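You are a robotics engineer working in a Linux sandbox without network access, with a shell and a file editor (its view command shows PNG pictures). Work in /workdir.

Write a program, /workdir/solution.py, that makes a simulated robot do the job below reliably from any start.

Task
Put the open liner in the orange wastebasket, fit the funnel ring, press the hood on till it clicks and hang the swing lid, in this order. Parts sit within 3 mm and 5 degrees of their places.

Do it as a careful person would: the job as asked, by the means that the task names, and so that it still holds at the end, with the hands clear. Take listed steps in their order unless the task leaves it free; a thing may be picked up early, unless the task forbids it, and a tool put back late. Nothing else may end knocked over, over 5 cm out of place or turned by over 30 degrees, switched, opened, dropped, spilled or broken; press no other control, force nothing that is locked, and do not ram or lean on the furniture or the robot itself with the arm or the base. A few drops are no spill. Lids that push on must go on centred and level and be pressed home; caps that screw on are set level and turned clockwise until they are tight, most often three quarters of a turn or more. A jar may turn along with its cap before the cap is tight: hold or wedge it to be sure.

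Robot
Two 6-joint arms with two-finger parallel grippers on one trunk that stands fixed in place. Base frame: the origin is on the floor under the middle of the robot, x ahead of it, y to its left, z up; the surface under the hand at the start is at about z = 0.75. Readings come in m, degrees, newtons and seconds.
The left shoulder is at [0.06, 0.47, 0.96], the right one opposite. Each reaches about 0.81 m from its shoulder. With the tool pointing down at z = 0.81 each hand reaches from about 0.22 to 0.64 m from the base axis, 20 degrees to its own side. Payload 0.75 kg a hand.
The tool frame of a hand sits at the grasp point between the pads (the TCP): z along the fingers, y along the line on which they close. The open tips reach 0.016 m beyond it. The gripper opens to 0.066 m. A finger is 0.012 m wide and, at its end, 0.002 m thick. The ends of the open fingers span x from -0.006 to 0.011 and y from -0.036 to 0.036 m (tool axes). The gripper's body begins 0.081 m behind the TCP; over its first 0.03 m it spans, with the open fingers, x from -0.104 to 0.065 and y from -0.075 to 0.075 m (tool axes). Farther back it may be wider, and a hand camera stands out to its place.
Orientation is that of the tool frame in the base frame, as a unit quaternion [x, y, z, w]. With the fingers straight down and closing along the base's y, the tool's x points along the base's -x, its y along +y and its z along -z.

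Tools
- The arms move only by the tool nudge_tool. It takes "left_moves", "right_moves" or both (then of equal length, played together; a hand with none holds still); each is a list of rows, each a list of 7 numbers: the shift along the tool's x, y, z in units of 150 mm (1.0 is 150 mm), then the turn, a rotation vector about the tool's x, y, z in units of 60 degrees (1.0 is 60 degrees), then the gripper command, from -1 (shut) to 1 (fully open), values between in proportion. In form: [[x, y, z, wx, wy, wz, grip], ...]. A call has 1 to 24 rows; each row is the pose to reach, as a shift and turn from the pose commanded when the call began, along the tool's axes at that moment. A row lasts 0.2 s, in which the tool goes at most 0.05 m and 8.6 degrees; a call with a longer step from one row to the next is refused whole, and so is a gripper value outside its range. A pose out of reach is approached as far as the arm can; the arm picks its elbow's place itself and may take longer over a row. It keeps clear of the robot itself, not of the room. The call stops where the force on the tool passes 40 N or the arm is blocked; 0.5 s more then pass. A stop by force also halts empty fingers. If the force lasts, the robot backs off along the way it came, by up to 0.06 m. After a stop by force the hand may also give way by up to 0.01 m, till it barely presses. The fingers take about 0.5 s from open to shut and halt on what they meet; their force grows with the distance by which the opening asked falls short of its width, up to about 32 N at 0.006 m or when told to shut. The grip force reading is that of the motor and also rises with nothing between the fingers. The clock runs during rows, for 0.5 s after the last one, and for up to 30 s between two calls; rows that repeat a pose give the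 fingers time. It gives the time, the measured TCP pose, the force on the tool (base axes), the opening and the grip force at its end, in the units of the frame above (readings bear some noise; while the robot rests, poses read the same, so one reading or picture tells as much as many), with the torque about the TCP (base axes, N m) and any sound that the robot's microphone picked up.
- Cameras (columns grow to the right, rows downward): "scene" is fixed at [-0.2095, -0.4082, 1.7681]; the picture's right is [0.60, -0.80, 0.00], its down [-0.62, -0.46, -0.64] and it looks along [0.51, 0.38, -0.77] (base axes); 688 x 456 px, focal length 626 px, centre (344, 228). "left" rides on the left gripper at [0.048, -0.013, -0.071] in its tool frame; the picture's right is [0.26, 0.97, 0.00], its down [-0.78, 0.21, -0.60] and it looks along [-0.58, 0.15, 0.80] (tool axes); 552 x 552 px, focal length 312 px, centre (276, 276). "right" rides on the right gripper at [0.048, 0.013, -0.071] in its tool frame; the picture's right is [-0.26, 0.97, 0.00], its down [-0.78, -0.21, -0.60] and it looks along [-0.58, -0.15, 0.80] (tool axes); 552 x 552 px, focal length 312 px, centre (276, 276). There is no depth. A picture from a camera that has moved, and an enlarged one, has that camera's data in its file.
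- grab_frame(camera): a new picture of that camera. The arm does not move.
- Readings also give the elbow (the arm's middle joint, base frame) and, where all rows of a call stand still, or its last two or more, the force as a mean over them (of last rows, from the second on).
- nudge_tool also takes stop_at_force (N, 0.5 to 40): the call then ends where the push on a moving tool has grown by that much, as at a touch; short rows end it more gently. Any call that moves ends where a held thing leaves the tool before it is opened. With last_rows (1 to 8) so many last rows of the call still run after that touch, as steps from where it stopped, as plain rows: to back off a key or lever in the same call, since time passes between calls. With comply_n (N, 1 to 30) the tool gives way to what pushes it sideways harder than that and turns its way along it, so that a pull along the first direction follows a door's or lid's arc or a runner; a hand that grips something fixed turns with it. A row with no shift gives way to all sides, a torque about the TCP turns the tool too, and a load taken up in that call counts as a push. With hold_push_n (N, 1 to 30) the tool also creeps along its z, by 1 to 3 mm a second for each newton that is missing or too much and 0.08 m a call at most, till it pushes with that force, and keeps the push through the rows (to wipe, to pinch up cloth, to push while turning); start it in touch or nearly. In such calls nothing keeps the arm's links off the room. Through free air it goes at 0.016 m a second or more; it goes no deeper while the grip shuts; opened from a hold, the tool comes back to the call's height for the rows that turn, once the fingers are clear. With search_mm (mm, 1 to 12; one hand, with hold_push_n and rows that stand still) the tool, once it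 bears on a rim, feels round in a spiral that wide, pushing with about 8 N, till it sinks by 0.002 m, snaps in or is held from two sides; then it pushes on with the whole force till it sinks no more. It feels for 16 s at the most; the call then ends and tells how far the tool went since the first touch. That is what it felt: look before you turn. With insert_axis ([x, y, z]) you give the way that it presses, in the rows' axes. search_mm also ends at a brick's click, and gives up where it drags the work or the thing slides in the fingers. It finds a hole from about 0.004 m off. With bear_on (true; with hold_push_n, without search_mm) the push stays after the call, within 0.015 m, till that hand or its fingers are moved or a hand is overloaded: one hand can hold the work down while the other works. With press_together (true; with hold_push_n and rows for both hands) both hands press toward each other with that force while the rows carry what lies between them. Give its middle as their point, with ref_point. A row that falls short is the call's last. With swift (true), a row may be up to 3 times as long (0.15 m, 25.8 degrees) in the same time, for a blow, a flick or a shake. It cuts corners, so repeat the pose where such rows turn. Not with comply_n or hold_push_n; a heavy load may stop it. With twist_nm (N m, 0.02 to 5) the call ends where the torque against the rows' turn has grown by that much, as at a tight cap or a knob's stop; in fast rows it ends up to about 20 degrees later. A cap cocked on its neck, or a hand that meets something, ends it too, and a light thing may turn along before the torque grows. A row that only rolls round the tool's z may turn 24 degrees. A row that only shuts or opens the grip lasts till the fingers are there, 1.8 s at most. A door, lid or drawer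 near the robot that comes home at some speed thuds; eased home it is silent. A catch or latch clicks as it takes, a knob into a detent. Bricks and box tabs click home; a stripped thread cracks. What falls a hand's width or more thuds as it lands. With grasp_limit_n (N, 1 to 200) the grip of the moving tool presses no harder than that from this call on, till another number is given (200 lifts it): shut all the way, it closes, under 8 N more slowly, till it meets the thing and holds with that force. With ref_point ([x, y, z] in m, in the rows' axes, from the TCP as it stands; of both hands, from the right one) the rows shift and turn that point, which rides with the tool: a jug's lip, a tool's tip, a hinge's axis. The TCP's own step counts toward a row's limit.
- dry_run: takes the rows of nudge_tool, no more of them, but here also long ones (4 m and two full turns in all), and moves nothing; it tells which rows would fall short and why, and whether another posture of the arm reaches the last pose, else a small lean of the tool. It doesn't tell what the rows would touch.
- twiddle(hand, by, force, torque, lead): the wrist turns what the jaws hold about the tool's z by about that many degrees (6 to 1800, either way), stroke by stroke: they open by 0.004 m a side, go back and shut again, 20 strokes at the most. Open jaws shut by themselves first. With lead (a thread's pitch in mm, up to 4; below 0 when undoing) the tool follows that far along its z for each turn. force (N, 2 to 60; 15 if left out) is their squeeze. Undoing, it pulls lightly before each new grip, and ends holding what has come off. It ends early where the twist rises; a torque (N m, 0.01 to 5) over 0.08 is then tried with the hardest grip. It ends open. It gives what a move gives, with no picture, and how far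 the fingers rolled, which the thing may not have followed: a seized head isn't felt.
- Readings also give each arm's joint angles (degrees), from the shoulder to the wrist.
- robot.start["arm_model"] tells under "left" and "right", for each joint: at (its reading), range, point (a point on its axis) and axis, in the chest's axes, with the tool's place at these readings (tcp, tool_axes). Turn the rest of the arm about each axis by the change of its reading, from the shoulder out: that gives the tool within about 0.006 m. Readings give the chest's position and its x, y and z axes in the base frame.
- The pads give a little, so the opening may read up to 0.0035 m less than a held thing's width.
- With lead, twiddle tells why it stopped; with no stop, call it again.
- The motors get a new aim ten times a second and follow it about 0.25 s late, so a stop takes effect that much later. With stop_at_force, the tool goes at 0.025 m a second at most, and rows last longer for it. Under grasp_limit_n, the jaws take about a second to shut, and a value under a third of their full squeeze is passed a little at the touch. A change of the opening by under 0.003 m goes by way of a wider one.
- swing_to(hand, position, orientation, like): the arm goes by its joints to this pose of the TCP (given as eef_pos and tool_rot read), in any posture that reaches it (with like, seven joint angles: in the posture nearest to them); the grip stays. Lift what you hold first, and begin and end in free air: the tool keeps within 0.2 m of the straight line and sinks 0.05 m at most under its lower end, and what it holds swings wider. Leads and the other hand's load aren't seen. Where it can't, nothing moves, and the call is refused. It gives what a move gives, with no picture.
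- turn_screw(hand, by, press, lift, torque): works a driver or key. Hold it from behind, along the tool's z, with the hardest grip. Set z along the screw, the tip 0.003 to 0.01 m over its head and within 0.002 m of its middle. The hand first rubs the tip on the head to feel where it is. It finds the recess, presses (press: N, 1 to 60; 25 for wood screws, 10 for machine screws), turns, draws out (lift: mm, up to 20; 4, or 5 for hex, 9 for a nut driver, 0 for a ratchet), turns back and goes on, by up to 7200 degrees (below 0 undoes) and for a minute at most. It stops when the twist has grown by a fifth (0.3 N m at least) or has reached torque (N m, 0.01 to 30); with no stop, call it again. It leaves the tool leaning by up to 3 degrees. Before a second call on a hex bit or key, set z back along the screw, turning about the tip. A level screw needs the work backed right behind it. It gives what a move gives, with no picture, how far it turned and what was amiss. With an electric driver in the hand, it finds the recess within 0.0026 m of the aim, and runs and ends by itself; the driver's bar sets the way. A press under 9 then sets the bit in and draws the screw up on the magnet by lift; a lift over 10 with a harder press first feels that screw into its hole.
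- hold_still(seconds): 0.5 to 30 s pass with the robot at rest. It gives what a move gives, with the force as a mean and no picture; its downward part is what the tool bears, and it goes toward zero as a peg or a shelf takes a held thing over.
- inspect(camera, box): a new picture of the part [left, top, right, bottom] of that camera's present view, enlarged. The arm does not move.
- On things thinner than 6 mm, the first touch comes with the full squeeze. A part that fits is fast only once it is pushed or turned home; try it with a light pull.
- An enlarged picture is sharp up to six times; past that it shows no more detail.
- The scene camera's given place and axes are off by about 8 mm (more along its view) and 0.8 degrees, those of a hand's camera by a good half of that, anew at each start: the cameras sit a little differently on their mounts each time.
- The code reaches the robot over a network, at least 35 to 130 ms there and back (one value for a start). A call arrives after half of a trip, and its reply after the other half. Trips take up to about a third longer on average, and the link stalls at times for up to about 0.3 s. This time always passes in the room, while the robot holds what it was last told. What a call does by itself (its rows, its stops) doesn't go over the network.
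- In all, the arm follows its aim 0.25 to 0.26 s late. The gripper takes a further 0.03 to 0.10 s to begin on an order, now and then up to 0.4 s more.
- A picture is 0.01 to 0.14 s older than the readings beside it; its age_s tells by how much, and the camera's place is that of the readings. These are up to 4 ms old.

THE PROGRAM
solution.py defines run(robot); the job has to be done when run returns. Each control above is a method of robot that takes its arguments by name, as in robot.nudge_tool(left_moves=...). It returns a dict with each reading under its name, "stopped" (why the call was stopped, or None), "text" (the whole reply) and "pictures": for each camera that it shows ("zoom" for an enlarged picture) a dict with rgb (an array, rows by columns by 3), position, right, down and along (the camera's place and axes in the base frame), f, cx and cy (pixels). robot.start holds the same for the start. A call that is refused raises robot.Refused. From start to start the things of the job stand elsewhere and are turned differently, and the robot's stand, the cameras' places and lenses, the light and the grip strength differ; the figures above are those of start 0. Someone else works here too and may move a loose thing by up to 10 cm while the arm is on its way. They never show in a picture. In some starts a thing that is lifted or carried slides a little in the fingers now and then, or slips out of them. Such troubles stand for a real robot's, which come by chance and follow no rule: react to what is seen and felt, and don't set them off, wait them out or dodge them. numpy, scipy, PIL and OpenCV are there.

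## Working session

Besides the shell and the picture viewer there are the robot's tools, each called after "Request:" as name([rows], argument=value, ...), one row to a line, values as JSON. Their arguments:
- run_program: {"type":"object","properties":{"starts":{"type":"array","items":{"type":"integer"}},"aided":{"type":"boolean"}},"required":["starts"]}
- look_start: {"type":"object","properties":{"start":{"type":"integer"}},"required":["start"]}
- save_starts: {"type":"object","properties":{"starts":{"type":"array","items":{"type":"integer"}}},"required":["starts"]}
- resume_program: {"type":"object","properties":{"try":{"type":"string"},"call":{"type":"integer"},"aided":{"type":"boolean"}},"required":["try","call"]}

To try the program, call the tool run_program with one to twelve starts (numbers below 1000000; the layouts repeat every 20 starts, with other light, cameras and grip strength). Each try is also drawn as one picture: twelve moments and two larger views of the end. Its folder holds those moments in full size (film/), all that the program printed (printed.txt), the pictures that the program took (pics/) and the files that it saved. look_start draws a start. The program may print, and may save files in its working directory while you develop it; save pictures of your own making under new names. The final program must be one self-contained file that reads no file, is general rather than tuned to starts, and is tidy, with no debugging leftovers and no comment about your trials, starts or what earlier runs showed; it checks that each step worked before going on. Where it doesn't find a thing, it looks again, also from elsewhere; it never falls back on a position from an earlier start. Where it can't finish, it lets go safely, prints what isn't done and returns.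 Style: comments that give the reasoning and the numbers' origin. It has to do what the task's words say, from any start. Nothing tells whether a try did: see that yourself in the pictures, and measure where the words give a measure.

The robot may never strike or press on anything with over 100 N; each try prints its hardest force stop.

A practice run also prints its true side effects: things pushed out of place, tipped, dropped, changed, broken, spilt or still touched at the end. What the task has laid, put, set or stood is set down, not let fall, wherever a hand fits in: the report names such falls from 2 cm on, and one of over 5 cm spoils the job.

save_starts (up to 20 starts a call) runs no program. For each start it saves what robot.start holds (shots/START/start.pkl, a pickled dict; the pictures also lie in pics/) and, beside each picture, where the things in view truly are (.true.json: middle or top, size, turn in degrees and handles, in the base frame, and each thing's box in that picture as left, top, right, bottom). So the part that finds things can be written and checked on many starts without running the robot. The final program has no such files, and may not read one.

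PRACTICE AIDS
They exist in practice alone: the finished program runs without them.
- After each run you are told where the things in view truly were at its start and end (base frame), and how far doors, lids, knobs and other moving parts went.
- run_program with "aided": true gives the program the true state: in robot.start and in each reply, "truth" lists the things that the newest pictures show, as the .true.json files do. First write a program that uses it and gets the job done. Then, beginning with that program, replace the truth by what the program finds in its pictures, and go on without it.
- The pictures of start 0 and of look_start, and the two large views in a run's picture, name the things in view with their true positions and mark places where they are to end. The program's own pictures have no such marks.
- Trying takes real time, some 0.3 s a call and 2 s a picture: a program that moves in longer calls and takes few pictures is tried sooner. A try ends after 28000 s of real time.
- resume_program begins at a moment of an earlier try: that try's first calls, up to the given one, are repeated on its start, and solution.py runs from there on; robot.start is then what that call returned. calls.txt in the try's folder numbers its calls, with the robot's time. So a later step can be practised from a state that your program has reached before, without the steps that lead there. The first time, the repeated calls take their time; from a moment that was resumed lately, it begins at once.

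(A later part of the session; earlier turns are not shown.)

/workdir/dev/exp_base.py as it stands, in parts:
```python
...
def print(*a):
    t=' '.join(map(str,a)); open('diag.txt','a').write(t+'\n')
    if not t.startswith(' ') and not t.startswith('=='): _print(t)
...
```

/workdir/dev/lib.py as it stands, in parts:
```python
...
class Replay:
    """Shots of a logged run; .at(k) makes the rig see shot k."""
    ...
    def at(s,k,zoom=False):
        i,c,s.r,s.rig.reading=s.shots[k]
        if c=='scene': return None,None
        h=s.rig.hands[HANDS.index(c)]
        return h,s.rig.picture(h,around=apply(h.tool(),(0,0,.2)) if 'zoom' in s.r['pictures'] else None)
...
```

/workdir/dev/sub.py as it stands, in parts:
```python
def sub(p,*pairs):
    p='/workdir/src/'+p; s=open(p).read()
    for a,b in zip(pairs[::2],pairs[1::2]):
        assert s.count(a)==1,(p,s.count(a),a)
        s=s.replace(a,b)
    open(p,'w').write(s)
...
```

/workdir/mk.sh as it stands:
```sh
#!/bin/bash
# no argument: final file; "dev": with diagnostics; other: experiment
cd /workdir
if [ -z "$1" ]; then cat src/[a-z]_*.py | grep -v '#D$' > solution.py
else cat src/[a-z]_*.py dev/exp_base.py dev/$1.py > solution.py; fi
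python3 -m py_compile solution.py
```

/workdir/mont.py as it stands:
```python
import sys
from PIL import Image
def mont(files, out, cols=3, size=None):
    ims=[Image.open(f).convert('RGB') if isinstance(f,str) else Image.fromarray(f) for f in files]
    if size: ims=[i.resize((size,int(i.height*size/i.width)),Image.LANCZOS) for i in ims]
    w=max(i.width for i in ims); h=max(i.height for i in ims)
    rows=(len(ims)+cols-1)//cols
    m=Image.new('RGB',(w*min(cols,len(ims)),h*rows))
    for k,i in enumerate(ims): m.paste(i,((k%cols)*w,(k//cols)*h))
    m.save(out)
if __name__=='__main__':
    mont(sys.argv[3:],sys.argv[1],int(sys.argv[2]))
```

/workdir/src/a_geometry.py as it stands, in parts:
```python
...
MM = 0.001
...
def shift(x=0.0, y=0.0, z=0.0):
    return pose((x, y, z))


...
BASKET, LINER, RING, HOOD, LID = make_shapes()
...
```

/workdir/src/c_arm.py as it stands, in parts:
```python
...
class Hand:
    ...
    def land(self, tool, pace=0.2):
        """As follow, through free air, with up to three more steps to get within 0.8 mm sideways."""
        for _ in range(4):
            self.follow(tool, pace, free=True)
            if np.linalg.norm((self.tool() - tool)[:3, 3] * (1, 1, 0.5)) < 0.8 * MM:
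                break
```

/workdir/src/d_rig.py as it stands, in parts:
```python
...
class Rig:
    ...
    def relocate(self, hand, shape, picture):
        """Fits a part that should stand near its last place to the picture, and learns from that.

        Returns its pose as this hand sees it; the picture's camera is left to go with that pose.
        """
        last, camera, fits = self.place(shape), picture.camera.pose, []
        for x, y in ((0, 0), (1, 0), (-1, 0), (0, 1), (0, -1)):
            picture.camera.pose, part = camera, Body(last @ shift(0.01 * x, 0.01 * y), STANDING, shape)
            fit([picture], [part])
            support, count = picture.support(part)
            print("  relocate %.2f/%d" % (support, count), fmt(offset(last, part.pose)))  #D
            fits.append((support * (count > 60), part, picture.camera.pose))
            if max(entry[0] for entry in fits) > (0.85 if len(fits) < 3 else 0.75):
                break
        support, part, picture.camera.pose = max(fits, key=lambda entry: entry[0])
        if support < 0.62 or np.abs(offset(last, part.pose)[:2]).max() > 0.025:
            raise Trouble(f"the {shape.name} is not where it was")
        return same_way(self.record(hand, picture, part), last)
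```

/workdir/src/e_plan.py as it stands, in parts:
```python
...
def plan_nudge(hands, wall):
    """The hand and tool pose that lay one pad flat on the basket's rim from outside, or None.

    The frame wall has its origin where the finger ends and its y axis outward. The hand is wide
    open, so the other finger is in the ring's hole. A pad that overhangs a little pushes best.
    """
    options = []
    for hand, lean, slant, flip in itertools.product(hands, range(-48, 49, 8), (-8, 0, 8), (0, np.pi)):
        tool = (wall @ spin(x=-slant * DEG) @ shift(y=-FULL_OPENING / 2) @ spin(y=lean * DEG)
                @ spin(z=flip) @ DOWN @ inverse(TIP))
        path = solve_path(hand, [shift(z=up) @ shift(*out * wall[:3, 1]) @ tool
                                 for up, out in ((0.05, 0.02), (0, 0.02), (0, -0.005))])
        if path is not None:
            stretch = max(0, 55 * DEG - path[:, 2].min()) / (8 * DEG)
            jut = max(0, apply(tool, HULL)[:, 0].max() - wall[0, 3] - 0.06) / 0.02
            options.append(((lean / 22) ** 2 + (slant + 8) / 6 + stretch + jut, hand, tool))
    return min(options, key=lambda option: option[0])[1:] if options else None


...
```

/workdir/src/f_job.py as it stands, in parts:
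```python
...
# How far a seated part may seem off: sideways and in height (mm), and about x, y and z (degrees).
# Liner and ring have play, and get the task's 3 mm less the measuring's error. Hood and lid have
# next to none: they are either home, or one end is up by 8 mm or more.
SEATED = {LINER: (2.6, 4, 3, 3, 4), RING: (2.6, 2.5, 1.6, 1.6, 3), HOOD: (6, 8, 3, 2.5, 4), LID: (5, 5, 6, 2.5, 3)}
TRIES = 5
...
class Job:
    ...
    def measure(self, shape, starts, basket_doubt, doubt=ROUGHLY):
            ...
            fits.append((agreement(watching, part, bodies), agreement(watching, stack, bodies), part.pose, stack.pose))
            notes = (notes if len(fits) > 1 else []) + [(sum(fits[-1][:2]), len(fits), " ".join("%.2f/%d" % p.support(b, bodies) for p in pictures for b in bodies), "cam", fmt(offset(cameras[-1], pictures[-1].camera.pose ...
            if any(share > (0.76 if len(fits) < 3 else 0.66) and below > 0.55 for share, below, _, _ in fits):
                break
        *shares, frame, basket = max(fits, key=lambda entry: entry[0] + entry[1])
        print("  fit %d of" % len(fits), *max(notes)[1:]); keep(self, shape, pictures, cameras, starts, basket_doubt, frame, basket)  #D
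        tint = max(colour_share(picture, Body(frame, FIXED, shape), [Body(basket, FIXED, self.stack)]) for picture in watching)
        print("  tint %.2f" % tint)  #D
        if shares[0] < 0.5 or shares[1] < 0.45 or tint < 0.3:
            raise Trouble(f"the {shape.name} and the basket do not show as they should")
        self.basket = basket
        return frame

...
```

```bash
cd /workdir; sed -n 300,600p src/f_job.py; cat dev/exp_base.py dev/dev.py dev/s.sh dev/sub.py; nproc
```

```text
        plan, shape, tool = self.plan, self.plan.shape, self.plan.hand.tool()
        held = tool @ self.in_hand
        seat = same_way(self.seat(shape, self.basket), held)
        across = np.array([plan.pinch.closing == 0, plan.pinch.closing == 90])
        side = np.where((plan.grip @ TIP)[:2, 3] > 0, -1, 1)  # the end away from the fingers
        if shape is HOOD:
            # Its low corner pushes the ring back where that juts out over the rim.
            jut = (inverse(seat) @ self.basket @ self.fitted[RING])[:2, 3]
            side = np.where(np.abs(jut) > 0.7 * MM, np.sign(jut), side)
        droop = np.arcsin(-held[2, :2] @ (side * across)) / DEG
        frames = [seat @ step for step in way_in(shape, side * across if shape in (LINER, RING) else side, max(droop, 7))]
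        tools = [frame @ inverse(self.in_hand) for frame in frames]
        if shape is RING:
            # Its grip is a hinge, so the hand need not turn as the near edge comes down.
            hinge = np.r_[-side * across * (RING.size[:2] - 4.4 * MM), RING.size[2]]
            tools[2] = shift(*apply(frames[2], hinge) - apply(frames[1], hinge)) @ tools[1]
        if shape is LINER:
            # It is let go short of the floor, by 15 mm at most, before the outer finger's back meets the rim.
            lift = shift(z=np.clip(2 * MM - over_rim(inverse(self.basket) @ tools[1], 4.5 * MM), 0, 11 * MM))
            frames[1], tools[1] = lift @ frames[1], lift @ tools[1]
        return frames, tools

    def line_up(self, step, basket_doubt, doubt=ROUGHLY, sideways=2.5 * MM):
        """Measures and corrects the held part till it is at this step of its way in; returns the tool poses."""
        hand = self.plan.hand
        for attempt in range(5):
            held = self.measure_held(basket_doubt if attempt == 0 else UNTOUCHED, doubt)
            frames, tools = self.tools_in()
            miss = offset(frames[step], held)
            print("  miss", fmt(miss))  #D
            # The demand eases from try to try, since the joints' friction sets a limit.
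            if np.abs(miss / (sideways, sideways, 2.5 * MM, *(1.5 * DEG,) * 3)).max() < 1 + attempt / 4:
                return tools
            hand.land(tools[step])
        raise Trouble(f"the {self.plan.shape.name} cannot be lined up")

    def insert(self):
        """Puts the held part in its seat; backs out and tries again if it has caught on an edge."""
        plan, hand, shape = self.plan, self.plan.hand, self.plan.shape
        if shape is RING:
            droop = (54 - plan.pinch.slant) * DEG
            axis = unit(np.cross((plan.grip @ TIP)[:3, 3] * (plan.pinch.closing == 0, plan.pinch.closing == 90, 0), (0, 0, -1)))
            self.in_hand = self.in_hand @ about(apply(plan.grip @ TIP, (0, 0, -0.013)), -axis * droop)
        for attempt in range(3):
            tools = self.line_up(0, NUDGED if attempt else UNTOUCHED)
            if shape is LINER:  # it has room to spare, but nothing guides it to the middle
                hand.land(tools[1], 0.25)
                self.line_up(1, NUDGED, TRACKED, 1.2 * MM)
                return
            hand.follow(tools[1])
            hand.follow(tools[2])
            grip = self.in_hand
            if shape is RING:
                self.in_hand = inverse(hand.tool()) @ self.tools_in()[0][2]
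            held = self.measure_held(NUDGED)
            goal = self.tools_in()[0][2]
            proud = (apply(inverse(goal) @ held, shape.points) - shape.points)[:, 2].max()
            print("  went in", fmt(offset(goal, held)), "highest %.1f" % (proud / MM), self.rig.reading[hand.name + "_contact_force"])  #D
            if proud < {RING: 7, HOOD: 6, LID: 5}[shape] * MM:
                return
            hand.follow(shift(z=0.01) @ tools[0], 0.2)
            self.in_hand = grip
        raise Trouble(f"the {shape.name} does not go in")

    def inspect(self, shape):
        """Measures how the part sits on the basket."""
        seat = self.seat(shape, self.basket)
        self.rig.rest(1)
        starts = [seat] + [seat @ shift(z=4 * MM) @ about((0, 0, shape.size[2] / 2), (x * 6 * DEG, y * 6 * DEG, 0))
                           for x, y in ((1, 0), (-1, 0), (0, 1), (0, -1))]
        # Only the liner's mouth shows, which is enough since it stands on the basket's floor.
        frame = self.measure(shape, [seat], NUDGED, NUDGED) if shape is LINER else self.measure(shape, starts, NUDGED)
        self.loose = inverse(self.basket) @ same_way(frame, self.basket)
        self.rig.new_spot(BASKET, self.basket)
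        print("  sits", fmt(offset(self.seat(shape, np.eye(4)), self.loose)))  #D
        self.rig.rest(); tru(self.rig.reading, shape)  #D

    def sits(self, shape):
        """Whether the part is in its seat."""
        if self.loose is None:
            return False
        middle = shift(z=shape.size[2] / 2)
        miss = offset(self.seat(shape, np.eye(4)) @ middle, self.loose @ middle)
        sizes = np.r_[np.hypot(*miss[:2]) / MM, miss[2] / MM, miss[3:] / DEG]
        return (np.abs(sizes) < SEATED[shape]).all()

    def juts(self):
        """The basket's walls over which the ring's flange juts out, worst first: by how much, and
        the frame, in the basket's, at which to push."""
        found = []
        for quarter in range(4):
            wall, (length, width) = spin(z=quarter * np.pi / 2), np.roll(RING.size[:2], quarter)
            edge = inverse(wall) @ self.loose @ wall
            _, ends, heights = apply(edge, [(side * 0.6 * length, width, RING.size[2]) for side in (1, -1)]).T
            # An edge that stays up is perched on the rim. A turned ring is pushed where it juts out more.
            ends = ends - width + max(0, heights.min() - SEAT[RING] - RING.size[2] - 3 * MM) / 4
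            along = 0.6 * length * (ends[0] - ends[1]) / np.abs(ends).sum()
            found.append((ends.max(), wall @ shift(along, width, BASKET.size[2] - 10 * MM)))
        return sorted((entry for entry in found if entry[0] > 2.2 * MM), key=lambda entry: -entry[0])

    def can_nudge(self, shape):
        """Whether the part is the ring and lies off the middle, but by no more than a push can mend."""
        if shape is not RING or self.loose is None or self.nudges >= 4:
            return False
        miss = offset(self.seat(RING, np.eye(4)), self.loose)
        return bool(self.juts()) and np.hypot(*miss[:2]) < 0.025 and np.linalg.norm(miss[3:]) < 12 * DEG

    def centre_ring(self):
        """The finger that leaves from under the ring tends to drag it along, so that it perches on the
        rim. A pad pushes it back till the rim stops the pad; it then drops into its seat."""
        rig = self.rig
        juts = self.juts()
        jut, wall = juts[self.nudges % len(juts)]  # a push that did not help is not repeated at once
        self.nudges += 1
        choice = plan_nudge(rig.hands, self.basket @ wall)
        if choice is None:
            raise Trouble("neither hand can push the ring to the middle")
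        hand, tool = choice
        print("== nudge", hand.name, "%.1f" % (jut / MM), fmt(offset(self.basket @ wall, tool @ DOWN)), rig.reading["time_s"])  #D
        rig.other(hand).park()
        hand.opening = FULL_OPENING
        outward = (self.basket @ wall)[:3, 1]
        start = shift(*outward * (jut + 7 * MM))
        hand.visit(shift(z=0.05) @ start @ tool)
        ring = self.basket @ self.loose
        tool = self.confirm(hand, RING, ring) @ inverse(ring) @ tool
        # The pad goes 2.5 mm farther than it takes, for the arm's errors. Then it wipes down, which
        # levels a ring whose far corner has dropped behind the rim and would jam there.
        hand.land(shift(z=7 * MM) @ start @ tool)
        hand.follow(shift(z=6 * MM) @ shift(*outward * -2.5 * MM) @ tool)
        rig.rest(); tru(rig.reading, RING)  #D
        hand.follow(shift(*outward * -2.5 * MM) @ tool)
        rig.rest(); tru(rig.reading, RING)  #D
        hand.follow(shift(*outward * 5 * MM) @ tool)
        hand.glide(shift(z=0.035) @ hand.tool(), 0.3)
        hand.park()
        self.inspect(RING)

    def press(self):
        """Presses the hood down with both hands, harder step by step, till it is heard to click."""
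        rig = self.rig
        tools = plan_press(rig.hands, self.seat(HOOD, rig.place(BASKET)))
        if tools is None:
            raise Trouble("the hands cannot both reach the hood")
        print("  press", *(fmt(offset(self.seat(HOOD, rig.place(BASKET)), tool @ TIP @ DOWN)) for tool in tools))  #D
        for hand in rig.hands:
            hand.park()
        for hand, tool in zip(rig.hands, tools):
            hand.opening = 0
            hand.visit(shift(z=0.028) @ tool)
            hand.land(shift(z=0.01) @ tool)
        goals = {hand: hand.angles_for(tool) + hand.bias for hand, tool in zip(rig.hands, tools)}
        rig.snapped = False
        # A command that is off by a multiple of the sag makes the soft joints push straight down,
        # and as hard with either hand.
        for push in np.arange(0, 4, 0.25):
            rig.send({hand: np.linspace(hand.aim, goal + push * hand.sag(goal), 4)[1:] for hand, goal in goals.items()})
            print("  push", push, *(rig.reading[h.name + "_contact_force"] for h in rig.hands), *(((h.tool() - t)[:3, 3] / MM).round(1) for h, t in zip(rig.hands, tools))); tru(rig.reading, HOOD)  #D
            if rig.snapped:
                break
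        rig.send({hand: np.linspace(hand.aim, hand.angles_for(shift(z=0.028) @ tool), 8)[1:]
                  for hand, tool in zip(rig.hands, tools)})
        for hand in rig.hands:
            hand.park()
        if not rig.snapped:
            raise Trouble("the hood does not click")

    # ------------------------------------------------------------ the whole

    def choose(self, shape):
        """The plan that brings the part to its seat, after moving it to within the other hand's reach if need be."""
        rig, basket = self.rig, self.rig.place(BASKET)
        seat = self.seat(shape, basket)
        if self.loose is not None:
            route = [plan_transfer(rig.hands, shape, basket @ self.loose, seat, self.obstacles(shape))]
        else:
            spots = [rig.place(other)[:2, 3] for other in (shape, *self.fitted)]
            front = min(apply(rig.place(other), other.points)[:, 0].min()
                        for other in (BASKET, *ORDER) if other.name in rig.spot_of)
            route = plan_route(rig.hands, shape, rig.place(shape), seat, self.obstacles(shape), spots, front)
        print("==", shape.name, [desc(plan) for plan in route], rig.reading["time_s"])  #D
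        if len(route) > 1:
            rig.other(route[0].hand).park()
            self.pick(route[0])
            self.carry()
            self.set_down(route[0].goal)
            rig.new_spot(shape, route[0].goal)
            if not self.find(shape):
                raise Trouble(f"the {shape.name} is not where it was put")
            route = [plan_transfer(rig.hands, shape, rig.place(shape), seat, self.obstacles(shape))]
        if not route or route[0] is None:
            raise Trouble(f"neither hand can take the {shape.name} to its seat")
        return route[0]

    def mount(self, shape):
        """Takes the part from the table, or from where it sits askew, and puts it in its seat."""
        plan = self.choose(shape)
        self.choose_posts(plan)
        self.fix_posts(shape)
        self.pick(plan)
        self.carry()
        self.loose = self.seat(shape, np.eye(4))
        self.insert()
        self.release()
        self.nudges = 0
        self.inspect(shape)

    def on_table(self, shape):
        """Looks for the part on the table, and for the basket."""
        self.loose = None
        return self.find(shape) and self.find(self.stack)

    def on_basket(self, shape):
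        """Looks for the basket, and for the part on it."""
        rig, self.loose = self.rig, self.seat(shape, np.eye(4))
        if not self.find(self.whole(shape)) and not self.find(self.stack) and BASKET.name not in rig.spot_of:
            return False
        seat = self.seat(shape, rig.place(BASKET))
        plan = plan_transfer(rig.hands, shape, seat, seat, self.obstacles(shape))
        if plan is None:
            raise Trouble("the basket is out of reach")
        self.choose_posts(plan)
        try:
            self.inspect(shape)
        except Trouble:
            return False
        return True

    def take_stock(self, shape):
        """Finds the basket and the part anew, looking for it first where it most likely is."""
        self.put_back()
        places = (self.on_table, self.on_basket)[::1 if self.loose is None else -1]
        if not any(look(shape) for look in places):
            raise Trouble(f"the {shape.name} or the basket is not to be seen")

    def complete(self, shape):
        """Fits one part; after a mishap it takes stock and tries again."""
        unsure = shape.name not in self.rig.spot_of or BASKET.name not in self.rig.spot_of
        for attempt in range(TRIES):
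            try:
                if unsure:
                    self.take_stock(shape)
                unsure = False
                if not self.sits(shape) and not self.can_nudge(shape):
                    self.mount(shape)
                while self.can_nudge(shape):
                    self.centre_ring()
                if self.sits(shape) or (shape is LINER and attempt > 1):
                    if shape is HOOD:
                        self.press()
                    # Hood and lid snap and settle into place more exactly than the pictures can tell.
                    self.fitted[shape] = self.loose if shape in (LINER, RING) else self.seat(shape, np.eye(4))
                    self.stack, self.loose = self.stack.joined(shape, self.fitted[shape], shape is not LINER), None
                    return
                print(f"The {shape.name} sits askew; once more.")
            except Trouble as trouble:
                print(f"Trouble: {trouble}.")
                unsure = True
        raise Trouble(f"the {shape.name} is not in place after {TRIES} tries")


def run(robot):
    job = Job(robot)
    try:
        job.survey()
        for shape in ORDER:
            job.complete(shape)
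    except Trouble as trouble:
        print(f"Giving up: {trouble}.")
    try:
        job.put_back()
    except Trouble as trouble:
        print(f"The hands are not parked: {trouble}.")
    missing = [shape.name for shape in ORDER if shape not in job.fitted]
    print("Not done: " + ", ".join(missing) if missing else "Done.")

import pickle as _pk, time
_print=print
def print(*a):
    t=' '.join(map(str,a)); open('diag.txt','a').write(t+'\n')
    if not t.startswith(' ') and not t.startswith('=='): _print(t)
class Log:
    """Development wrapper: records every call."""
    def __init__(s, robot):
        s._r = robot; s.start = robot.start; s.Refused = robot.Refused; s.log = [('start', {}, robot.start)]
    def __getattr__(s, name):
        def call(**kw):
            r = getattr(s._r, name)(**kw); s.log.append((name, kw, r))
            if r.get('heard') or r.get('stopped'): print('  !!', len(s.log)-1, name, r.get('heard'), r.get('stopped'))
            return r
        return call
    def save(s): _pk.dump(s.log, open('log.pkl', 'wb'))
def toolT(s,h): return pose(s[h+'_eef_pos'],Rotation.from_quat(s[h+'_tool_rot']).as_rotvec())
_run = run
def run(robot):
    np.set_printoptions(suppress=True, linewidth=200)
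    robot = Log(robot)
    try: main(robot)
    finally: robot.save(); _pk.dump(KEPT, open('meas.pkl','wb')); print('cpu', round(time.process_time()))
def fmt(v): return '[%s | %s]'%(' '.join('%.1f'%x for x in v[:3]/MM),' '.join('%.1f'%x for x in v[3:]/DEG))
def show(name,T): print(name, (T[:3,3]/MM).round(1), (Rotation.from_matrix(T[:3,:3]).as_euler('xyz')/DEG).round(1))
TN={'liner':'open liner','funnel ring':'funnel ring','hood':'basket hood','swing lid':'swing lid'}
def tru(r,shape):
    T={t['name']:t for t in r.get('truth',[])}; t=T.get(TN[shape.name]); b=T.get('orange wastebasket')
    if t and b:
        d=spin(z=-b['yaw']*DEG)[:3,:3]@(np.array(t['centre'])-b['centre'])/MM
        print('   TRUE',shape.name,d.round(1),'yaw',(t['yaw']-b['yaw']+90)%180-90 if 'yaw' in t else '','tilt',t.get('tilt',''),b['tilt'],t.get('top_z',''),'basket',b['centre'],b['yaw'])
def desc(p):
    if p is None: return 'NONE'
    W=spin(z=(p.pinch.closing-90)*DEG)[:3,0]
    return '%s %d,%d/%d l%2.0f t%4.0f c%.0f'%(p.hand.name[0],*p.pinch.point[:2],p.pinch.slant,np.arcsin(abs(p.grip[:3,2]@W))/DEG,999 if p.turn is None else p.turn/DEG,p.cost)
KEPT=[]
def keep(job,shape,pictures,cameras,starts,doubt,frame,basket):
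    KEPT.append(dict(shape=shape.name,pics=[(dict(rgb=p.rgb,f=p.focal,cx=p.centre[0]+.5,cy=p.centre[1]+.5),c,p.screens,p.camera.pose,p.camera.doubt) for p,c in zip(pictures,cameras)],
        starts=starts,doubt=doubt,prior=job.basket,frame=frame,basket=basket,fitted={s.name:f for s,f in job.fitted.items()},truth=job.rig.reading.get('truth'),call=len(job.rig.robot.log),
        tool=job.rig.other(job.observer).tool(),held=job.plan is not None))
import io as _io
STATES=[]
class _P(_pk.Pickler):
    def persistent_id(s,o):
        if isinstance(o,Log): return 'ROBOT'
        if isinstance(o,type) and globals().get(o.__name__) is o: return o.__name__
        if isinstance(o,Shape):
            for n in ('BASKET','LINER','RING','HOOD','LID'):
                if globals()[n] is o: return n
def checkpoint(job,label,args):
    b=_io.BytesIO(); _P(b).dump((job,args)); r=job.rig.robot
    k=len(r.log)-1+r.__dict__.get("base",0); STATES.append((k,label,b.getvalue())); print("  @",k,label)
def restore(robot,run,call,label=None):
    class U(_pk.Unpickler):
        def persistent_load(s,n): return robot if n=='ROBOT' else globals()[n]
    robot.start=_pk.load(open('/workdir/runs/%s/states.pkl'%run,'rb'))[0]; _START.append(robot.start)
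    return U(_io.BytesIO([b for c,l,b in _pk.load(open('/workdir/runs/%s/states.pkl'%run,'rb'))[1] if c==call and label in (None,l)][-1])).load()
def _wrap(name):
    f=getattr(Job,name)
    def g(s,*a): checkpoint(s,name,a); return f(s,*a)
    setattr(Job,name,g)
for _n in ('complete','pick','insert','release','inspect','press','take_stock'): _wrap(_n)
_run2=run
def run(robot):
    try: _run2(robot)
    finally: _pk.dump((_START[0] if _START else robot.start,STATES),open('states.pkl','wb'))
_START=[]
def resume(robot,*cands):
    def gap(c): return abs(float(open('/workdir/runs/%s/calls.txt'%c[0]).read().split('\n')[c[1]-1].split()[1])-robot.start['time_s'])
    c=min(cands,key=gap); print('resumed',c,'%.2f'%gap(c)); now=robot.start
    job,args=restore(robot,*c); robot.base=c[1]
    if 'left_eef_pos' in now: job.rig.reading=now
    return job,args
main = _run
#!/bin/bash
# s.sh RUN... : summary
for r in "$@"; do echo "#### $r"; grep -v 'seen \|relocate\|  post\|landed\|  @\|confirm\|  fit \|tint\|width' /workdir/runs/$r/diag.txt | awk '/in hand/{skip=1;next} /TRUE/{if(skip){skip=0;next}} /  miss/{n++;next} /  push/{skip=1;p=$0;next} {if(n){printf "(%d looks)",n;n=0}; if(p){print p;p=""}; print}' | sed 's/ basket \[0\.[0-9]*, .*//; s/  */ /g' | cut -c1-150; done
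def sub(p,*pairs):
    p='/workdir/src/'+p; s=open(p).read()
    for a,b in zip(pairs[::2],pairs[1::2]):
        assert s.count(a)==1,(p,s.count(a),a)
        s=s.replace(a,b)
    open(p,'w').write(s)
def method(p,name,new):
    """replaces a def (to the next def/section of the same or lower indent)"""
    import re
    p='/workdir/src/'+p; s=open(p).read()
    m=re.search(r'^( *)def %s\(.*?(?=\n\n(?:\n|\1(?:def |# ---))|\Z)'%name,s,re.S|re.M); assert m,name
    open(p,'w').write(s[:m.start()]+new.strip('\n')+s[m.end():]+('\n' if m.end()==len(s) else ''))
2
```

```bash
cd /workdir/dev; python3 - <<'E'
from sub import *
sub('e_plan.py',
"""    open, so the other finger is in the ring's hole. A pad that overhangs a little pushes best.
""","""    open, so the other finger is in the ring's hole.
""",
"(slant + 8) / 6 + stretch + jut","abs(slant) / 4 + stretch + jut")
sub('f_job.py',
"BASKET.size[2] - 10 * MM)))","BASKET.size[2] - 12 * MM)))",
"if entry[0] > 2.2 * MM)","if entry[0] > 2.6 * MM)",
"hand.land(shift(z=7 * MM) @ start @ tool)","hand.land(shift(z=6 * MM) @ start @ tool)",
"""# Liner and ring have play, and get the task's 3 mm less the measuring's error. Hood and lid have
# next to none: they are either home, or one end is up by 8 mm or more.
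SEATED = {LINER: (2.6, 4, 3, 3, 4), RING: (2.6, 2.5, 1.6, 1.6, 3),""",
"""# The liner has play, and gets the task's 3 mm less the measuring's error. The ring has to lie flat,
# and the hood's skirt centres it. Hood and lid are either home, or one end is up by 8 mm or more.
SEATED = {LINER: (2.6, 4, 3, 3, 4), RING: (3.8, 2.5, 1.6, 1.6, 3),""",
"shares[1] < 0.45 or","shares[1] < 0.38 or")
sub('d_rig.py',"if support < 0.62 or","if support < 0.57 or")
E
cd ..; ./mk.sh dev; ls runs | tail -8; tail -3 runs/024_start107/diag.txt; tail -1 runs/024_start107/calls.txt; awk '{print $3}' runs/024_start107/calls.txt | sort | uniq -c | sort -rn | head
```

```text
021_start7
021_start9
022_start9
023_start9
024_start100
024_start107
024_start112
025_start112
   TRUE swing lid [  0.   0. 106.] yaw 0.0 tilt 0 0  basket [0.387, -0.097, 0.825] -87.0
Done.
cpu 128
411 805.2 s nudge_tool
    411 s
```

Request:
run_program(starts=[113,115,118,119], aided=true)

```text
start 113: the program ran to its end; ended at 252 s after 108 calls; force stops 0; side effects: none; picture: runs/026_start113/film.png
truly, at the start (base frame, m): open liner middle [0.37, 0.055, 0.808]; desk bin top [0.404, -0.097, 0.754], turned -169.0 degrees; funnel ring middle [0.407, -0.354, 0.762], turned -143.0 degrees; swing lid middle [0.364, 0.17, 0.772], turned 2.0 degrees; basket hood middle [0.404, -0.568, 0.778], turned 159.0 degrees; orange wastebasket middle [0.404, -0.097, 0.825], turned -169.0 degrees; spare bin bag middle [0.612, 0.126, 0.757]
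truly, at the end (base frame, m): open liner middle [0.37, 0.055, 0.808]; funnel ring middle [0.407, -0.354, 0.762], turned -143.0 degrees; swing lid middle [0.364, 0.17, 0.772], turned 2.0 degrees; basket hood middle [0.404, -0.568, 0.778], turned 159.0 degrees; basket leaflet middle [0.462, 0.438, 0.857], turned -92.0 degrees
Trouble: the liner is not where it was.
Trouble: the liner is not where it was.
Trouble: the liner is not where it was.
Trouble: the liner is not where it was.
Trouble: the liner is not where it was.
Giving up: the liner is not in place after 5 tries.
Not done: liner, funnel ring, hood, swing lid
cpu 71

start 115: the program ran to its end; ended at 933 s after 461 calls; force stops 0; side effects: none; picture: runs/026_start115/film.png
truly, at the start (base frame, m): open liner middle [0.37, 0.105, 0.808]; desk bin top [0.4, -0.1, 0.754], turned 166.0 degrees; funnel ring middle [0.416, -0.289, 0.762], turned 178.0 degrees; swing lid middle [0.325, 0.309, 0.772], turned -96.0 degrees; basket hood middle [0.461, -0.52, 0.778], turned 55.0 degrees; orange wastebasket middle [0.4, -0.1, 0.825], turned 166.0 degrees; paper cup middle [0.67, 0.02, 0.806], turned -90.0 degrees; spare bin bag middle [0.612, 0.176, 0.757]
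truly, at the end (base frame, m): open liner middle [0.401, -0.099, 0.812]; funnel ring middle [0.401, -0.101, 0.89], turned 165.0 degrees; swing lid middle [0.401, -0.101, 0.931], turned 165.0 degrees; basket hood middle [0.4, -0.101, 0.916], turned -15.0 degrees; basket leaflet middle [0.492, 0.47, 0.857], turned -90.0 degrees
truly, parts that move: spray bottle trigger turns from 0 (shut) to 20 (open) degrees: -0 at the start, -0 to -0 on the way, -0 at the end
Trouble: the hood and the basket do not show as they should.
Done.
cpu 176

start 118: the program ran to its end; ended at 725 s after 337 calls; force stops 0; side effects: none; picture: runs/026_start118/film.png
truly, at the start (base frame, m): open liner middle [0.42, 0.105, 0.808]; funnel ring middle [0.439, -0.246, 0.762], turned -113.0 degrees; swing lid middle [0.387, 0.252, 0.772], turned -82.0 degrees; basket hood middle [0.454, -0.46, 0.778], turned -177.0 degrees; orange wastebasket middle [0.494, -0.045, 0.825], turned 165.0 degrees; spare bin bag middle [0.662, 0.176, 0.757]; paper cup middle [0.72, 0.02, 0.806], turned -90.0 degrees
truly, at the end (base frame, m): open liner middle [0.496, -0.045, 0.812]; funnel ring middle [0.495, -0.044, 0.89], turned -16.0 degrees; swing lid middle [0.495, -0.044, 0.931], turned -16.0 degrees; basket hood middle [0.495, -0.044, 0.916], turned 164.0 degrees; basket leaflet middle [0.557, 0.481, 0.857], turned -86.0 degrees
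Done.
cpu 108

start 119: the program ran to its end; ended at 868 s after 449 calls; force stops 0; side effects: none; picture: runs/026_start119/film.png
truly, at the start (base frame, m): open liner middle [0.32, 0.105, 0.808]; desk bin top [0.344, -0.057, 0.754], turned -104.0 degrees; funnel ring middle [0.337, -0.281, 0.762], turned -39.0 degrees; swing lid middle [0.271, 0.293, 0.772], turned 110.0 degrees; basket hood middle [0.328, -0.544, 0.778], turned 120.0 degrees; orange wastebasket middle [0.344, -0.057, 0.825], turned -104.0 degrees; paper cup middle [0.62, 0.02, 0.806], turned -90.0 degrees; spare bin bag middle [0.562, 0.176, 0.757]; empty can middle [0.71, 0.11, 0.807], turned -90.0 degrees
truly, at the end (base frame, m): open liner middle [0.344, -0.057, 0.812]; funnel ring middle [0.345, -0.056, 0.891], turned -104.0 degrees; swing lid middle [0.345, -0.057, 0.931], turned -104.0 degrees; basket hood middle [0.345, -0.056, 0.916], turned -104.0 degrees; basket leaflet middle [0.466, 0.501, 0.857], turned -79.0 degrees
truly, parts that move: spray bottle trigger turns from 0 (shut) to 20 (open) degrees: -0 at the start, -0 to -0 on the way, -0 at the end
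Trouble: the liner is not where it was.
Trouble: the hood is not where it was.
Done.
cpu 134
```

```bash
cd /workdir; head -40 runs/026_start113/diag.txt; dev/s.sh 026_start115 026_start118 026_start119
```

```text
  seen left liner 0 [0.0 0.0 -0.3 | -0.1 0.2 -0.0]
  seen left swing lid 1 [-0.0 0.0 0.4 | -0.0 -0.3 0.0]
  seen left wastebasket 2 [-0.0 0.0 0.6 | -2.1 -1.6 -0.0]
  seen left liner 3 [-0.0 0.1 -25.0 | 0.7 1.0 -0.0]
  seen left swing lid 1 [0.7 0.5 5.0 | 0.4 -0.8 0.1]
  seen right funnel ring 4 [-0.0 0.0 0.3 | 0.1 0.2 -0.0]
  seen right hood 5 [0.0 0.0 -1.0 | 0.3 0.3 0.0]
  seen right wastebasket 2 [-0.2 -0.1 -4.4 | 0.2 0.2 0.1]
  seen right funnel ring 4 [-0.3 0.9 2.3 | 0.2 -0.0 0.1]
  seen right wastebasket 2 [-2.0 0.4 -1.9 | 1.0 0.2 0.1]
  @ 16 complete
== liner ['l 60,-17/0 l40 t -77 c26'] 51.9
  relocate 0.91/274 [0.0 -3.2 -0.0 | 0.0 0.0 0.0]
  seen right wastebasket 2 [-0.1 -0.8 0.3 | 0.3 0.1 0.0]
  post [-247. -169.  319.]
  relocate 0.83/301 [-2.2 1.1 -0.0 | 0.0 -0.0 0.4]
  relocate 0.83/301 [-2.0 1.0 -0.0 | 0.0 -0.0 0.4]
  relocate 0.83/301 [-2.5 1.1 -0.0 | 0.0 -0.0 0.5]
  seen right wastebasket 2 [-0.2 2.2 -0.8 | 0.4 -0.3 0.3]
  post [ -59. -314.  404.]
  @ 23 pick
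  confirm 0.31/228 [-2.9 0.5 -0.8 | -0.1 -0.9 0.1]
  confirm 0.22/191 [-12.6 -10.6 9.0 | 0.9 -1.1 1.2]
Trouble: the liner is not where it was.
  @ 26 take_stock
  seen left liner 6 [-0.0 -0.0 11.5 | 7.7 0.2 -0.0]
  seen right wastebasket 2 [0.4 -1.4 -3.4 | 0.1 0.0 0.3]
== liner ['l 60,35/0 l48 t  32 c15'] 95.2
  relocate 0.78/287 [-3.3 -2.3 -0.0 | 0.0 -0.0 0.2]
  relocate 0.78/287 [-3.2 -2.4 -0.0 | 0.0 -0.0 0.2]
  relocate 0.78/287 [-3.6 -2.3 -0.0 | 0.0 -0.0 0.2]
  seen right wastebasket 2 [-0.3 1.3 0.4 | 0.6 -0.5 0.1]
  post [ -52. -265.  369.]
  relocate 0.94/303 [-1.4 -4.0 -0.0 | 0.0 -0.0 -0.1]
  seen right wastebasket 2 [-1.0 -1.4 0.4 | 0.4 -0.0 -0.1]
  post [-293. -197.  345.]
  @ 43 pick
  confirm 0.07/161 [0.1 -0.8 0.1 | 0.0 0.1 -0.1]
  confirm 0.11/161 [4.1 -12.6 -0.9 | 0.8 0.0 7.6]
Trouble: the liner is not where it was.
#### 026_start115
== liner ['l -48,46/0 l 8 t -97 c3', 'r 42,46/0 l16 t -9 c9'] 57.0
(6 looks) sits [-0.7 -0.6 -0.2 | -0.0 0.0 0.0]
 TRUE liner [ -0.7 -1.2 -13. ] yaw tilt 0 0.886
== funnel ring ['r 65,20/30 l 8 t -15 c7'] 258.7
(2 looks) went in [0.1 0.5 2.0 | -0.1 0.3 0.2] highest 2.5 [3.1, 3.1, 1.1]
 sits [-2.8 -0.9 1.2 | 0.1 0.4 -0.2]
 TRUE funnel ring [-2.9 -0.7 65. ] yaw 0.0 tilt 0 0 
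== nudge right 2.8 [5.2 -33.0 15.4 | 0.0 8.0 0.0] 360.2
 TRUE funnel ring [ 0. 0. 66.] yaw 0.0 tilt 0 0 
 TRUE funnel ring [ 1. 0.2 66. ] yaw 0.0 tilt 0 0 
 sits [0.8 -1.6 1.7 | 0.1 0.3 -0.6]
 TRUE funnel ring [ 1. 0.2 65. ] yaw 0.0 tilt 0 0 
== hood ['r 61,0/0 l 0 t -69 c0'] 406.9
(1 looks)Trouble: the hood and the basket do not show as they should.
== hood ['r 61,0/0 l 0 t -69 c0'] 614.7
(2 looks) went in [-1.4 3.5 -0.3 | 0.7 -0.2 -0.5] highest 0.8 [0.8, 3.1, 1.0]
 sits [0.4 -4.3 6.1 | -0.6 -0.0 -0.4]
 TRUE hood [ 0. 0. 92.] yaw 1.0 tilt 0 0 
 press [0.0 -57.0 18.0 | 21.7 26.9 -75.8] [0.0 57.0 18.0 | -15.6 15.8 88.4]
 push 0.75 [1.4, -0.7, 9.2] [-2.8, -2.4, 5.7] [ 2. -1.6 10. ] [1.8 1. 2.9]
 !! 371 nudge_tool snap None
 push 1.0 [-4.9, 6.4, 9.7] [-2.0, -0.6, 5.5] [ 1.8 -1.4 9.2] [1.7 1.1 1.7]
== swing lid ['l 0,0/0 l56 t -97 c20'] 781.8
(2 looks) went in [0.2 0.6 4.4 | 0.4 -0.4 -0.2] highest 5.1 [0.9, -3.5, -0.9]
(2 looks) went in [-0.4 0.1 4.0 | 0.6 -0.1 1.1] highest 4.5 [0.3, -2.3, -0.3]
 sits [-0.7 -0.3 0.8 | -0.3 0.2 -0.5]
 TRUE swing lid [ -1. -0.3 106. ] yaw 0.0 tilt 0 0 
Done.
cpu 176
#### 026_start118
== liner ['l -48,46/0 l 8 t -73 c4', 'r 35,46/0 l32 t -35 c15'] 53.0
(4 looks) sits [-1.5 1.3 0.0 | -0.0 0.1 -0.4]
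 TRUE liner [ -1.2 0.7 -13. ] yaw tilt 0 0.886
== funnel ring ['r 0,50/35 l 0 t 98 c3'] 233.3
(2 looks) went in [-0.2 0.6 2.4 | 0.9 0.3 0.2] highest 3.9 [-1.4, -1.3, 0.0]
 sits [1.1 -2.5 1.4 | -0.0 0.6 0.2]
 TRUE funnel ring [ 0.5 -1.9 65. ] yaw 0.0 tilt 0 0 
== nudge left 2.7 [-11.0 -33.0 12.0 | -49.6 -0.0 173.0] 363.9
 TRUE funnel ring [-0.3 1. 66. ] yaw -1.0 tilt 0 0 
 TRUE funnel ring [-0.3 1. 65. ] yaw -1.0 tilt 0 0 
 sits [1.3 -0.1 1.4 | 0.3 0.7 -0.0]
 TRUE funnel ring [-0.3 1. 65. ] yaw -1.0 tilt 0 0 
== hood ['r 61,0/0 l16 t -19 c1'] 426.4
(2 looks) went in [-3.5 -1.0 -0.2 | -0.6 0.0 0.9] highest 0.4 [4.2, 5.3, 0.5]
 sits [1.5 -0.6 4.2 | 0.5 0.2 0.7]
 TRUE hood [ 0. 0. 92.] yaw 0.0 tilt 0 0 
 press [0.0 -57.0 18.0 | -0.5 33.4 -56.8] [0.0 57.0 18.0 | -20.6 33.1 119.9]
 push 0.75 [-5.9, 5.9, 6.1] [-5.4, -4.0, 6.3] [ 2.3 -2.2 9.1] [0.5 0.9 3.8]
 !! 275 nudge_tool snap None
 push 1.0 [-3.4, 3.8, 9.0] [-2.1, -0.6, 7.9] [ 2.2 -2.1 8.8] [0.5 1.2 2.8]
== swing lid ['l 0,0/0 l48 t 999 c14'] 601.9
(2 looks) went in [-0.5 1.0 2.1 | 0.3 0.1 0.0] highest 2.4 [3.4, -5.5, 0.1]
 sits [0.6 0.4 1.2 | 0.1 -0.7 0.5]
 TRUE swing lid [ 0. 0. 106.] yaw 0.0 tilt 0 0 
Done.
cpu 108
#### 026_start119
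== liner ['l 42,46/0 l16 t -11 c6'] 49.6
Trouble: the liner is not where it was.
== liner ['l 42,46/0 l16 t -17 c7'] 109.9
(4 looks) sits [0.1 -1.5 -0.2 | 0.2 0.1 -0.9]
 TRUE liner [ -0.5 1.9 -13. ] yaw tilt 0 0.886
== funnel ring ['r 60,0/40 l 0 t -65 c13'] 216.0
(2 looks) went in [1.3 -1.6 3.8 | -0.2 0.9 0.3] highest 5.2 [-1.5, -1.7, 0.2]
 sits [-6.9 -3.5 5.3 | -1.1 4.2 0.4]
 TRUE funnel ring [ 6.3 3.6 70. ] yaw 0.0 tilt 4 0 
== nudge right 6.9 [7.3 -33.0 14.6 | -0.0 16.0 0.0] 323.7
 TRUE funnel ring [ 1.9 4.6 69. ] yaw 0.0 tilt 5 1 
 TRUE funnel ring [ 1.9 4.6 66. ] yaw 0.0 tilt 3 1 
 sits [-4.4 -3.7 3.1 | -2.8 4.3 0.0]
 TRUE funnel ring [ 3.2 3.9 68. ] yaw 0.0 tilt 5 0 
== nudge right 3.3 [7.3 -33.0 14.6 | -0.0 16.0 0.0] 371.0
 TRUE funnel ring [ 3.2 3.9 67. ] yaw 0.0 tilt 4 1 
 TRUE funnel ring [ 2.2 3.6 66. ] yaw 0.0 tilt 3 1 
 sits [-4.3 -3.0 2.2 | -2.5 2.5 -0.0]
 TRUE funnel ring [ 3.2 3.9 67. ] yaw 0.0 tilt 4 0 
== nudge right 3.3 [7.3 -33.0 14.6 | -0.0 16.0 -0.0] 415.3
 TRUE funnel ring [ 1.2 3.4 65. ] yaw 0.0 tilt 3 1 
 TRUE funnel ring [ 1.2 3.4 67. ] yaw 1.0 tilt 1 0 
 sits [-2.8 -1.4 2.3 | -0.4 1.1 1.0]
 TRUE funnel ring [ 3.6 1.9 67. ] yaw 1.0 tilt 1 0 
== nudge right 3.0 [7.3 -33.0 14.6 | -0.0 16.0 -0.0] 462.8
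 TRUE funnel ring [-0.5 1.9 66. ] yaw 1.0 tilt 1 1 
 TRUE funnel ring [ 0.7 1.2 67. ] yaw 1.0 tilt 1 0 
 sits [-1.2 -0.6 1.9 | -0.4 0.8 1.0]
 TRUE funnel ring [ 1.7 1.5 66. ] yaw 1.0 tilt 1 0 
== hood ['r 61,0/0 l 0 t 136 c1'] 506.9
Trouble: the hood is not where it was.
== hood ['r 61,0/0 l 8 t 137 c1'] 567.9
(2 looks) went in [3.2 1.1 0.4 | -0.5 0.3 0.9] highest 1.4 [-2.3, -2.5, -3.4]
 sits [-0.7 0.8 5.0 | 0.1 0.0 1.1]
 TRUE hood [ 0. 0. 92.] yaw 0.0 tilt 0 0 
 press [55.0 57.0 18.0 | -1.7 20.0 9.6] [-55.0 -57.0 18.0 | 30.1 1.7 -170.9]
 push 0.75 [-1.9, 2.6, 7.9] [-0.2, -1.3, 8.0] [-0. -1.4 5.9] [1.6 0.9 4.1]
 !! 363 nudge_tool snap None
 push 1.0 [-4.0, 4.9, 8.2] [-1.0, -1.1, 7.4] [-0.3 -1.6 4.9] [1.7 0.7 3.4]
== swing lid ['l 0,0/0 l32 t-216 c13'] 727.0
(2 looks) went in [0.1 1.9 5.3 | 0.4 -0.1 0.2] highest 5.7 [-0.7, 1.7, -0.4]
(2 looks) went in [0.4 1.0 4.0 | 0.3 0.1 -0.0] highest 4.4 [2.4, -2.7, 0.5]
 sits [-1.2 -0.2 0.6 | 0.3 0.3 -0.1]
 TRUE swing lid [ 1. 0.2 106. ] yaw 0.0 tilt 0 0 
Done.
cpu 134
```

```bash
cd /workdir; cat dev/see.py dev/lib.py dev/d.sh; ls runs/026_start113/pics | head -40
```

```text
from lib import *
ims=[]
for a in sys.argv[1:]:
    run,k=a.split(':'); m=meas(run)[int(k)]
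    pics,bodies=scene(m)
    ims+=[draw(p,bodies) for p in pics]
mont(ims,'/workdir/v/see.png',4 if len(ims)>4 else 2,size=None if len(ims)<=4 else 480)
import glob,sys,pickle,json
sys.path.insert(0,'/workdir')
exec(compile(''.join(open(f).read() for f in sorted(glob.glob('/workdir/src/[a-z]_*.py'))),'core','exec'))
from mont import mont
def fmt(v): return '[%s | %s]'%(' '.join('%.1f'%x for x in v[:3]/MM),' '.join('%.1f'%x for x in v[3:]/DEG))
NAMES={'funnel ring':RING,'swing lid':LID,'basket hood':HOOD,'orange wastebasket':BASKET,'open liner':LINER}
def truth(st):
    return {NAMES[t['name']]:pose(t['centre'][:2]+[.75],(0,0,t.get('yaw',93)*DEG)) for t in json.load(open(f'/workdir/shots/{st%20}/pics/000_scene.true.json'))['things'] if t['name'] in NAMES}
def toolT(s,h): return pose(s[h+'_eef_pos'],Rotation.from_quat(s[h+'_tool_rot']).as_rotvec())
def draw(pic,parts,z=1,gamma=.75,screens=False):
    im=np.uint8(255*(pic.rgb/255)**gamma)
    if screens:
        for s in pic.screens:
            cv2.drawContours(im,cv2.findContours(pic.paint(s),cv2.RETR_LIST,cv2.CHAIN_APPROX_NONE)[0],-1,(255,0,255),1)
    if z!=1: im=cv2.resize(im,None,fx=z,fy=z,interpolation=cv2.INTER_CUBIC if z>1 else cv2.INTER_AREA)
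    for b in parts:
        P,n,f,w,c=pic.edges(b,parts,3)
        U=pic.pixels(apply(inverse(pic.camera.pose)@b.pose,P))
        for u,ww,m in zip(U,w,dot(U-f,n)):
            u=np.round((u+.5)*z-.5).astype(int); im[u[1]:u[1]+1+(z>1),u[0]:u[0]+1+(z>1)]=(0,255,0) if ww>0 and abs(m)<1.3 else (0,160,255)
    return im
np.set_printoptions(suppress=True,linewidth=200)
def show(name,T): print(name,(T[:3,3]/MM).round(1),(Rotation.from_matrix(T[:3,:3]).as_euler('xyz')/DEG).round(1))
class Replay:
    """Shots of a logged run; .at(k) makes the rig see shot k."""
    def __init__(s,run):
        s.log=pickle.load(open(glob.glob(f'/workdir/runs/{run}*/log.pkl')[0],'rb')); s.start=s.log[0][2]; s.shots=[]; rd=s.start
        for i,(n,kw,r) in enumerate(s.log):
            if n in('grab_frame','inspect'): s.shots.append((i,kw['camera'],r,rd))
            elif 'left_eef_pos' in r: rd=r
        s.rig=Rig(s)
    def at(s,k,zoom=False):
        i,c,s.r,s.rig.reading=s.shots[k]
        if c=='scene': return None,None
        h=s.rig.hands[HANDS.index(c)]
        return h,s.rig.picture(h,around=apply(h.tool(),(0,0,.2)) if 'zoom' in s.r['pictures'] else None)
    def grab_frame(s,**k): return s.r
    inspect=grab_frame
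SH={s.name:s for s in (BASKET,LINER,RING,HOOD,LID)}
def meas(run):
    return pickle.load(open(glob.glob(f'/workdir/runs/{run}/meas.pkl')[0],'rb'))
def scene(m,final=True):
    """pictures and bodies of a kept measurement"""
    pics=[Picture(d,Body(c1 if final else c0,dd),sc) for k,(d,c0,sc,c1,dd) in enumerate(m["pics"])]
    stack=BASKET
    for n,f in m['fitted'].items(): stack=stack.joined(SH[n],f)
    return pics,(Body(m['frame'],ROUGHLY,SH[m['shape']]),Body(m['basket'] if final else m['prior'],m['doubt'],stack))
#!/bin/bash
# d.sh RUN FROM TO : diagnostics between two headings
sed -n "/^== $2/,/^== ${3:-zzz}/p" /workdir/runs/$1/diag.txt | grep -v 'seen \|relocate\|confirm\|  post\|landed' | sed 's/ basket \[0\.[0-9]*, .*//; s/  */ /g' | cut -c1-170
000_left.json
000_left.png
000_right.json
000_right.png
000_scene.json
000_scene.png
005_left.json
005_left.png
008_left.json
008_left.png
011_left.json
011_left.png
015_right.json
015_right.png
018_right.json
018_right.png
021_right.json
021_right.png
028_zoom.json
028_zoom.png
031_zoom.json
031_zoom.png
036_left.json
036_left.png
041_left.json
041_left.png
045_right.json
045_right.png
048_right.json
048_right.png
054_zoom.json
054_zoom.png
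058_zoom.json
058_zoom.png
062_left.json
062_left.png
067_left.json
067_left.png
071_right.json
071_right.png
```

```bash
cd /workdir/dev; cat > t_113.py <<'E'
from lib import *
R=Replay('026_start113')
ims=[]
for k in (0,1,2,8,9,13):
    h,p=R.at(k); ims.append(p.rgb)
mont(ims,'/workdir/v/see.png',3)
print([(k,s[0],s[1]) for k,s in enumerate(R.shots)])
E
python3 t_113.py; python3 -c "
import json;print([t for t in json.load(open('/workdir/shots/13/pics/000_scene.true.json'))['things']][:3])"
```

```text
[(0, 4, 'left'), (1, 6, 'left'), (2, 8, 'left'), (3, 11, 'right'), (4, 13, 'right'), (5, 15, 'right'), (6, 20, 'right'), (7, 23, 'right'), (8, 26, 'left'), (9, 30, 'left'), (10, 33, 'right'), (11, 35, 'right'), (12, 40, 'right'), (13, 43, 'right'), (14, 46, 'left'), (15, 50, 'left'), (16, 53, 'right'), (17, 55, 'right'), (18, 60, 'right'), (19, 63, 'right'), (20, 66, 'left'), (21, 70, 'left'), (22, 73, 'right'), (23, 75, 'right'), (24, 80, 'right'), (25, 83, 'right'), (26, 86, 'left'), (27, 90, 'left'), (28, 93, 'right'), (29, 95, 'right'), (30, 100, 'right'), (31, 103, 'right'), (32, 106, 'left')]
[{'name': 'open liner', 'centre': [0.37, 0.055, 0.808], 'corners': [[0.418, -0.001, 0.75], [0.412, 0.115, 0.75], [0.322, 0.111, 0.79], [0.328, -0.005, 0.75]], 'top_z': 0.882, 'box': [196, 169, 275, 263]}, {'name': 'funnel ring', 'centre': [0.407, -0.354, 0.762], 'size': [0.15, 0.125, 0.025], 'yaw': -143.0, 'tilt': 0, 'foot_top_z': [0.75, 0.775], 'box': [394, 276, 466, 337]}, {'name': 'swing lid', 'centre': [0.364, 0.17, 0.772], 'size': [0.136, 0.092, 0.044], 'yaw': 2.0, 'tilt': 0, 'foot_top_z': [0.75, 0.794], 'handles': [[0.364, 0.17, 0.788]], 'box': [166, 206, 205, 245]}]
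```

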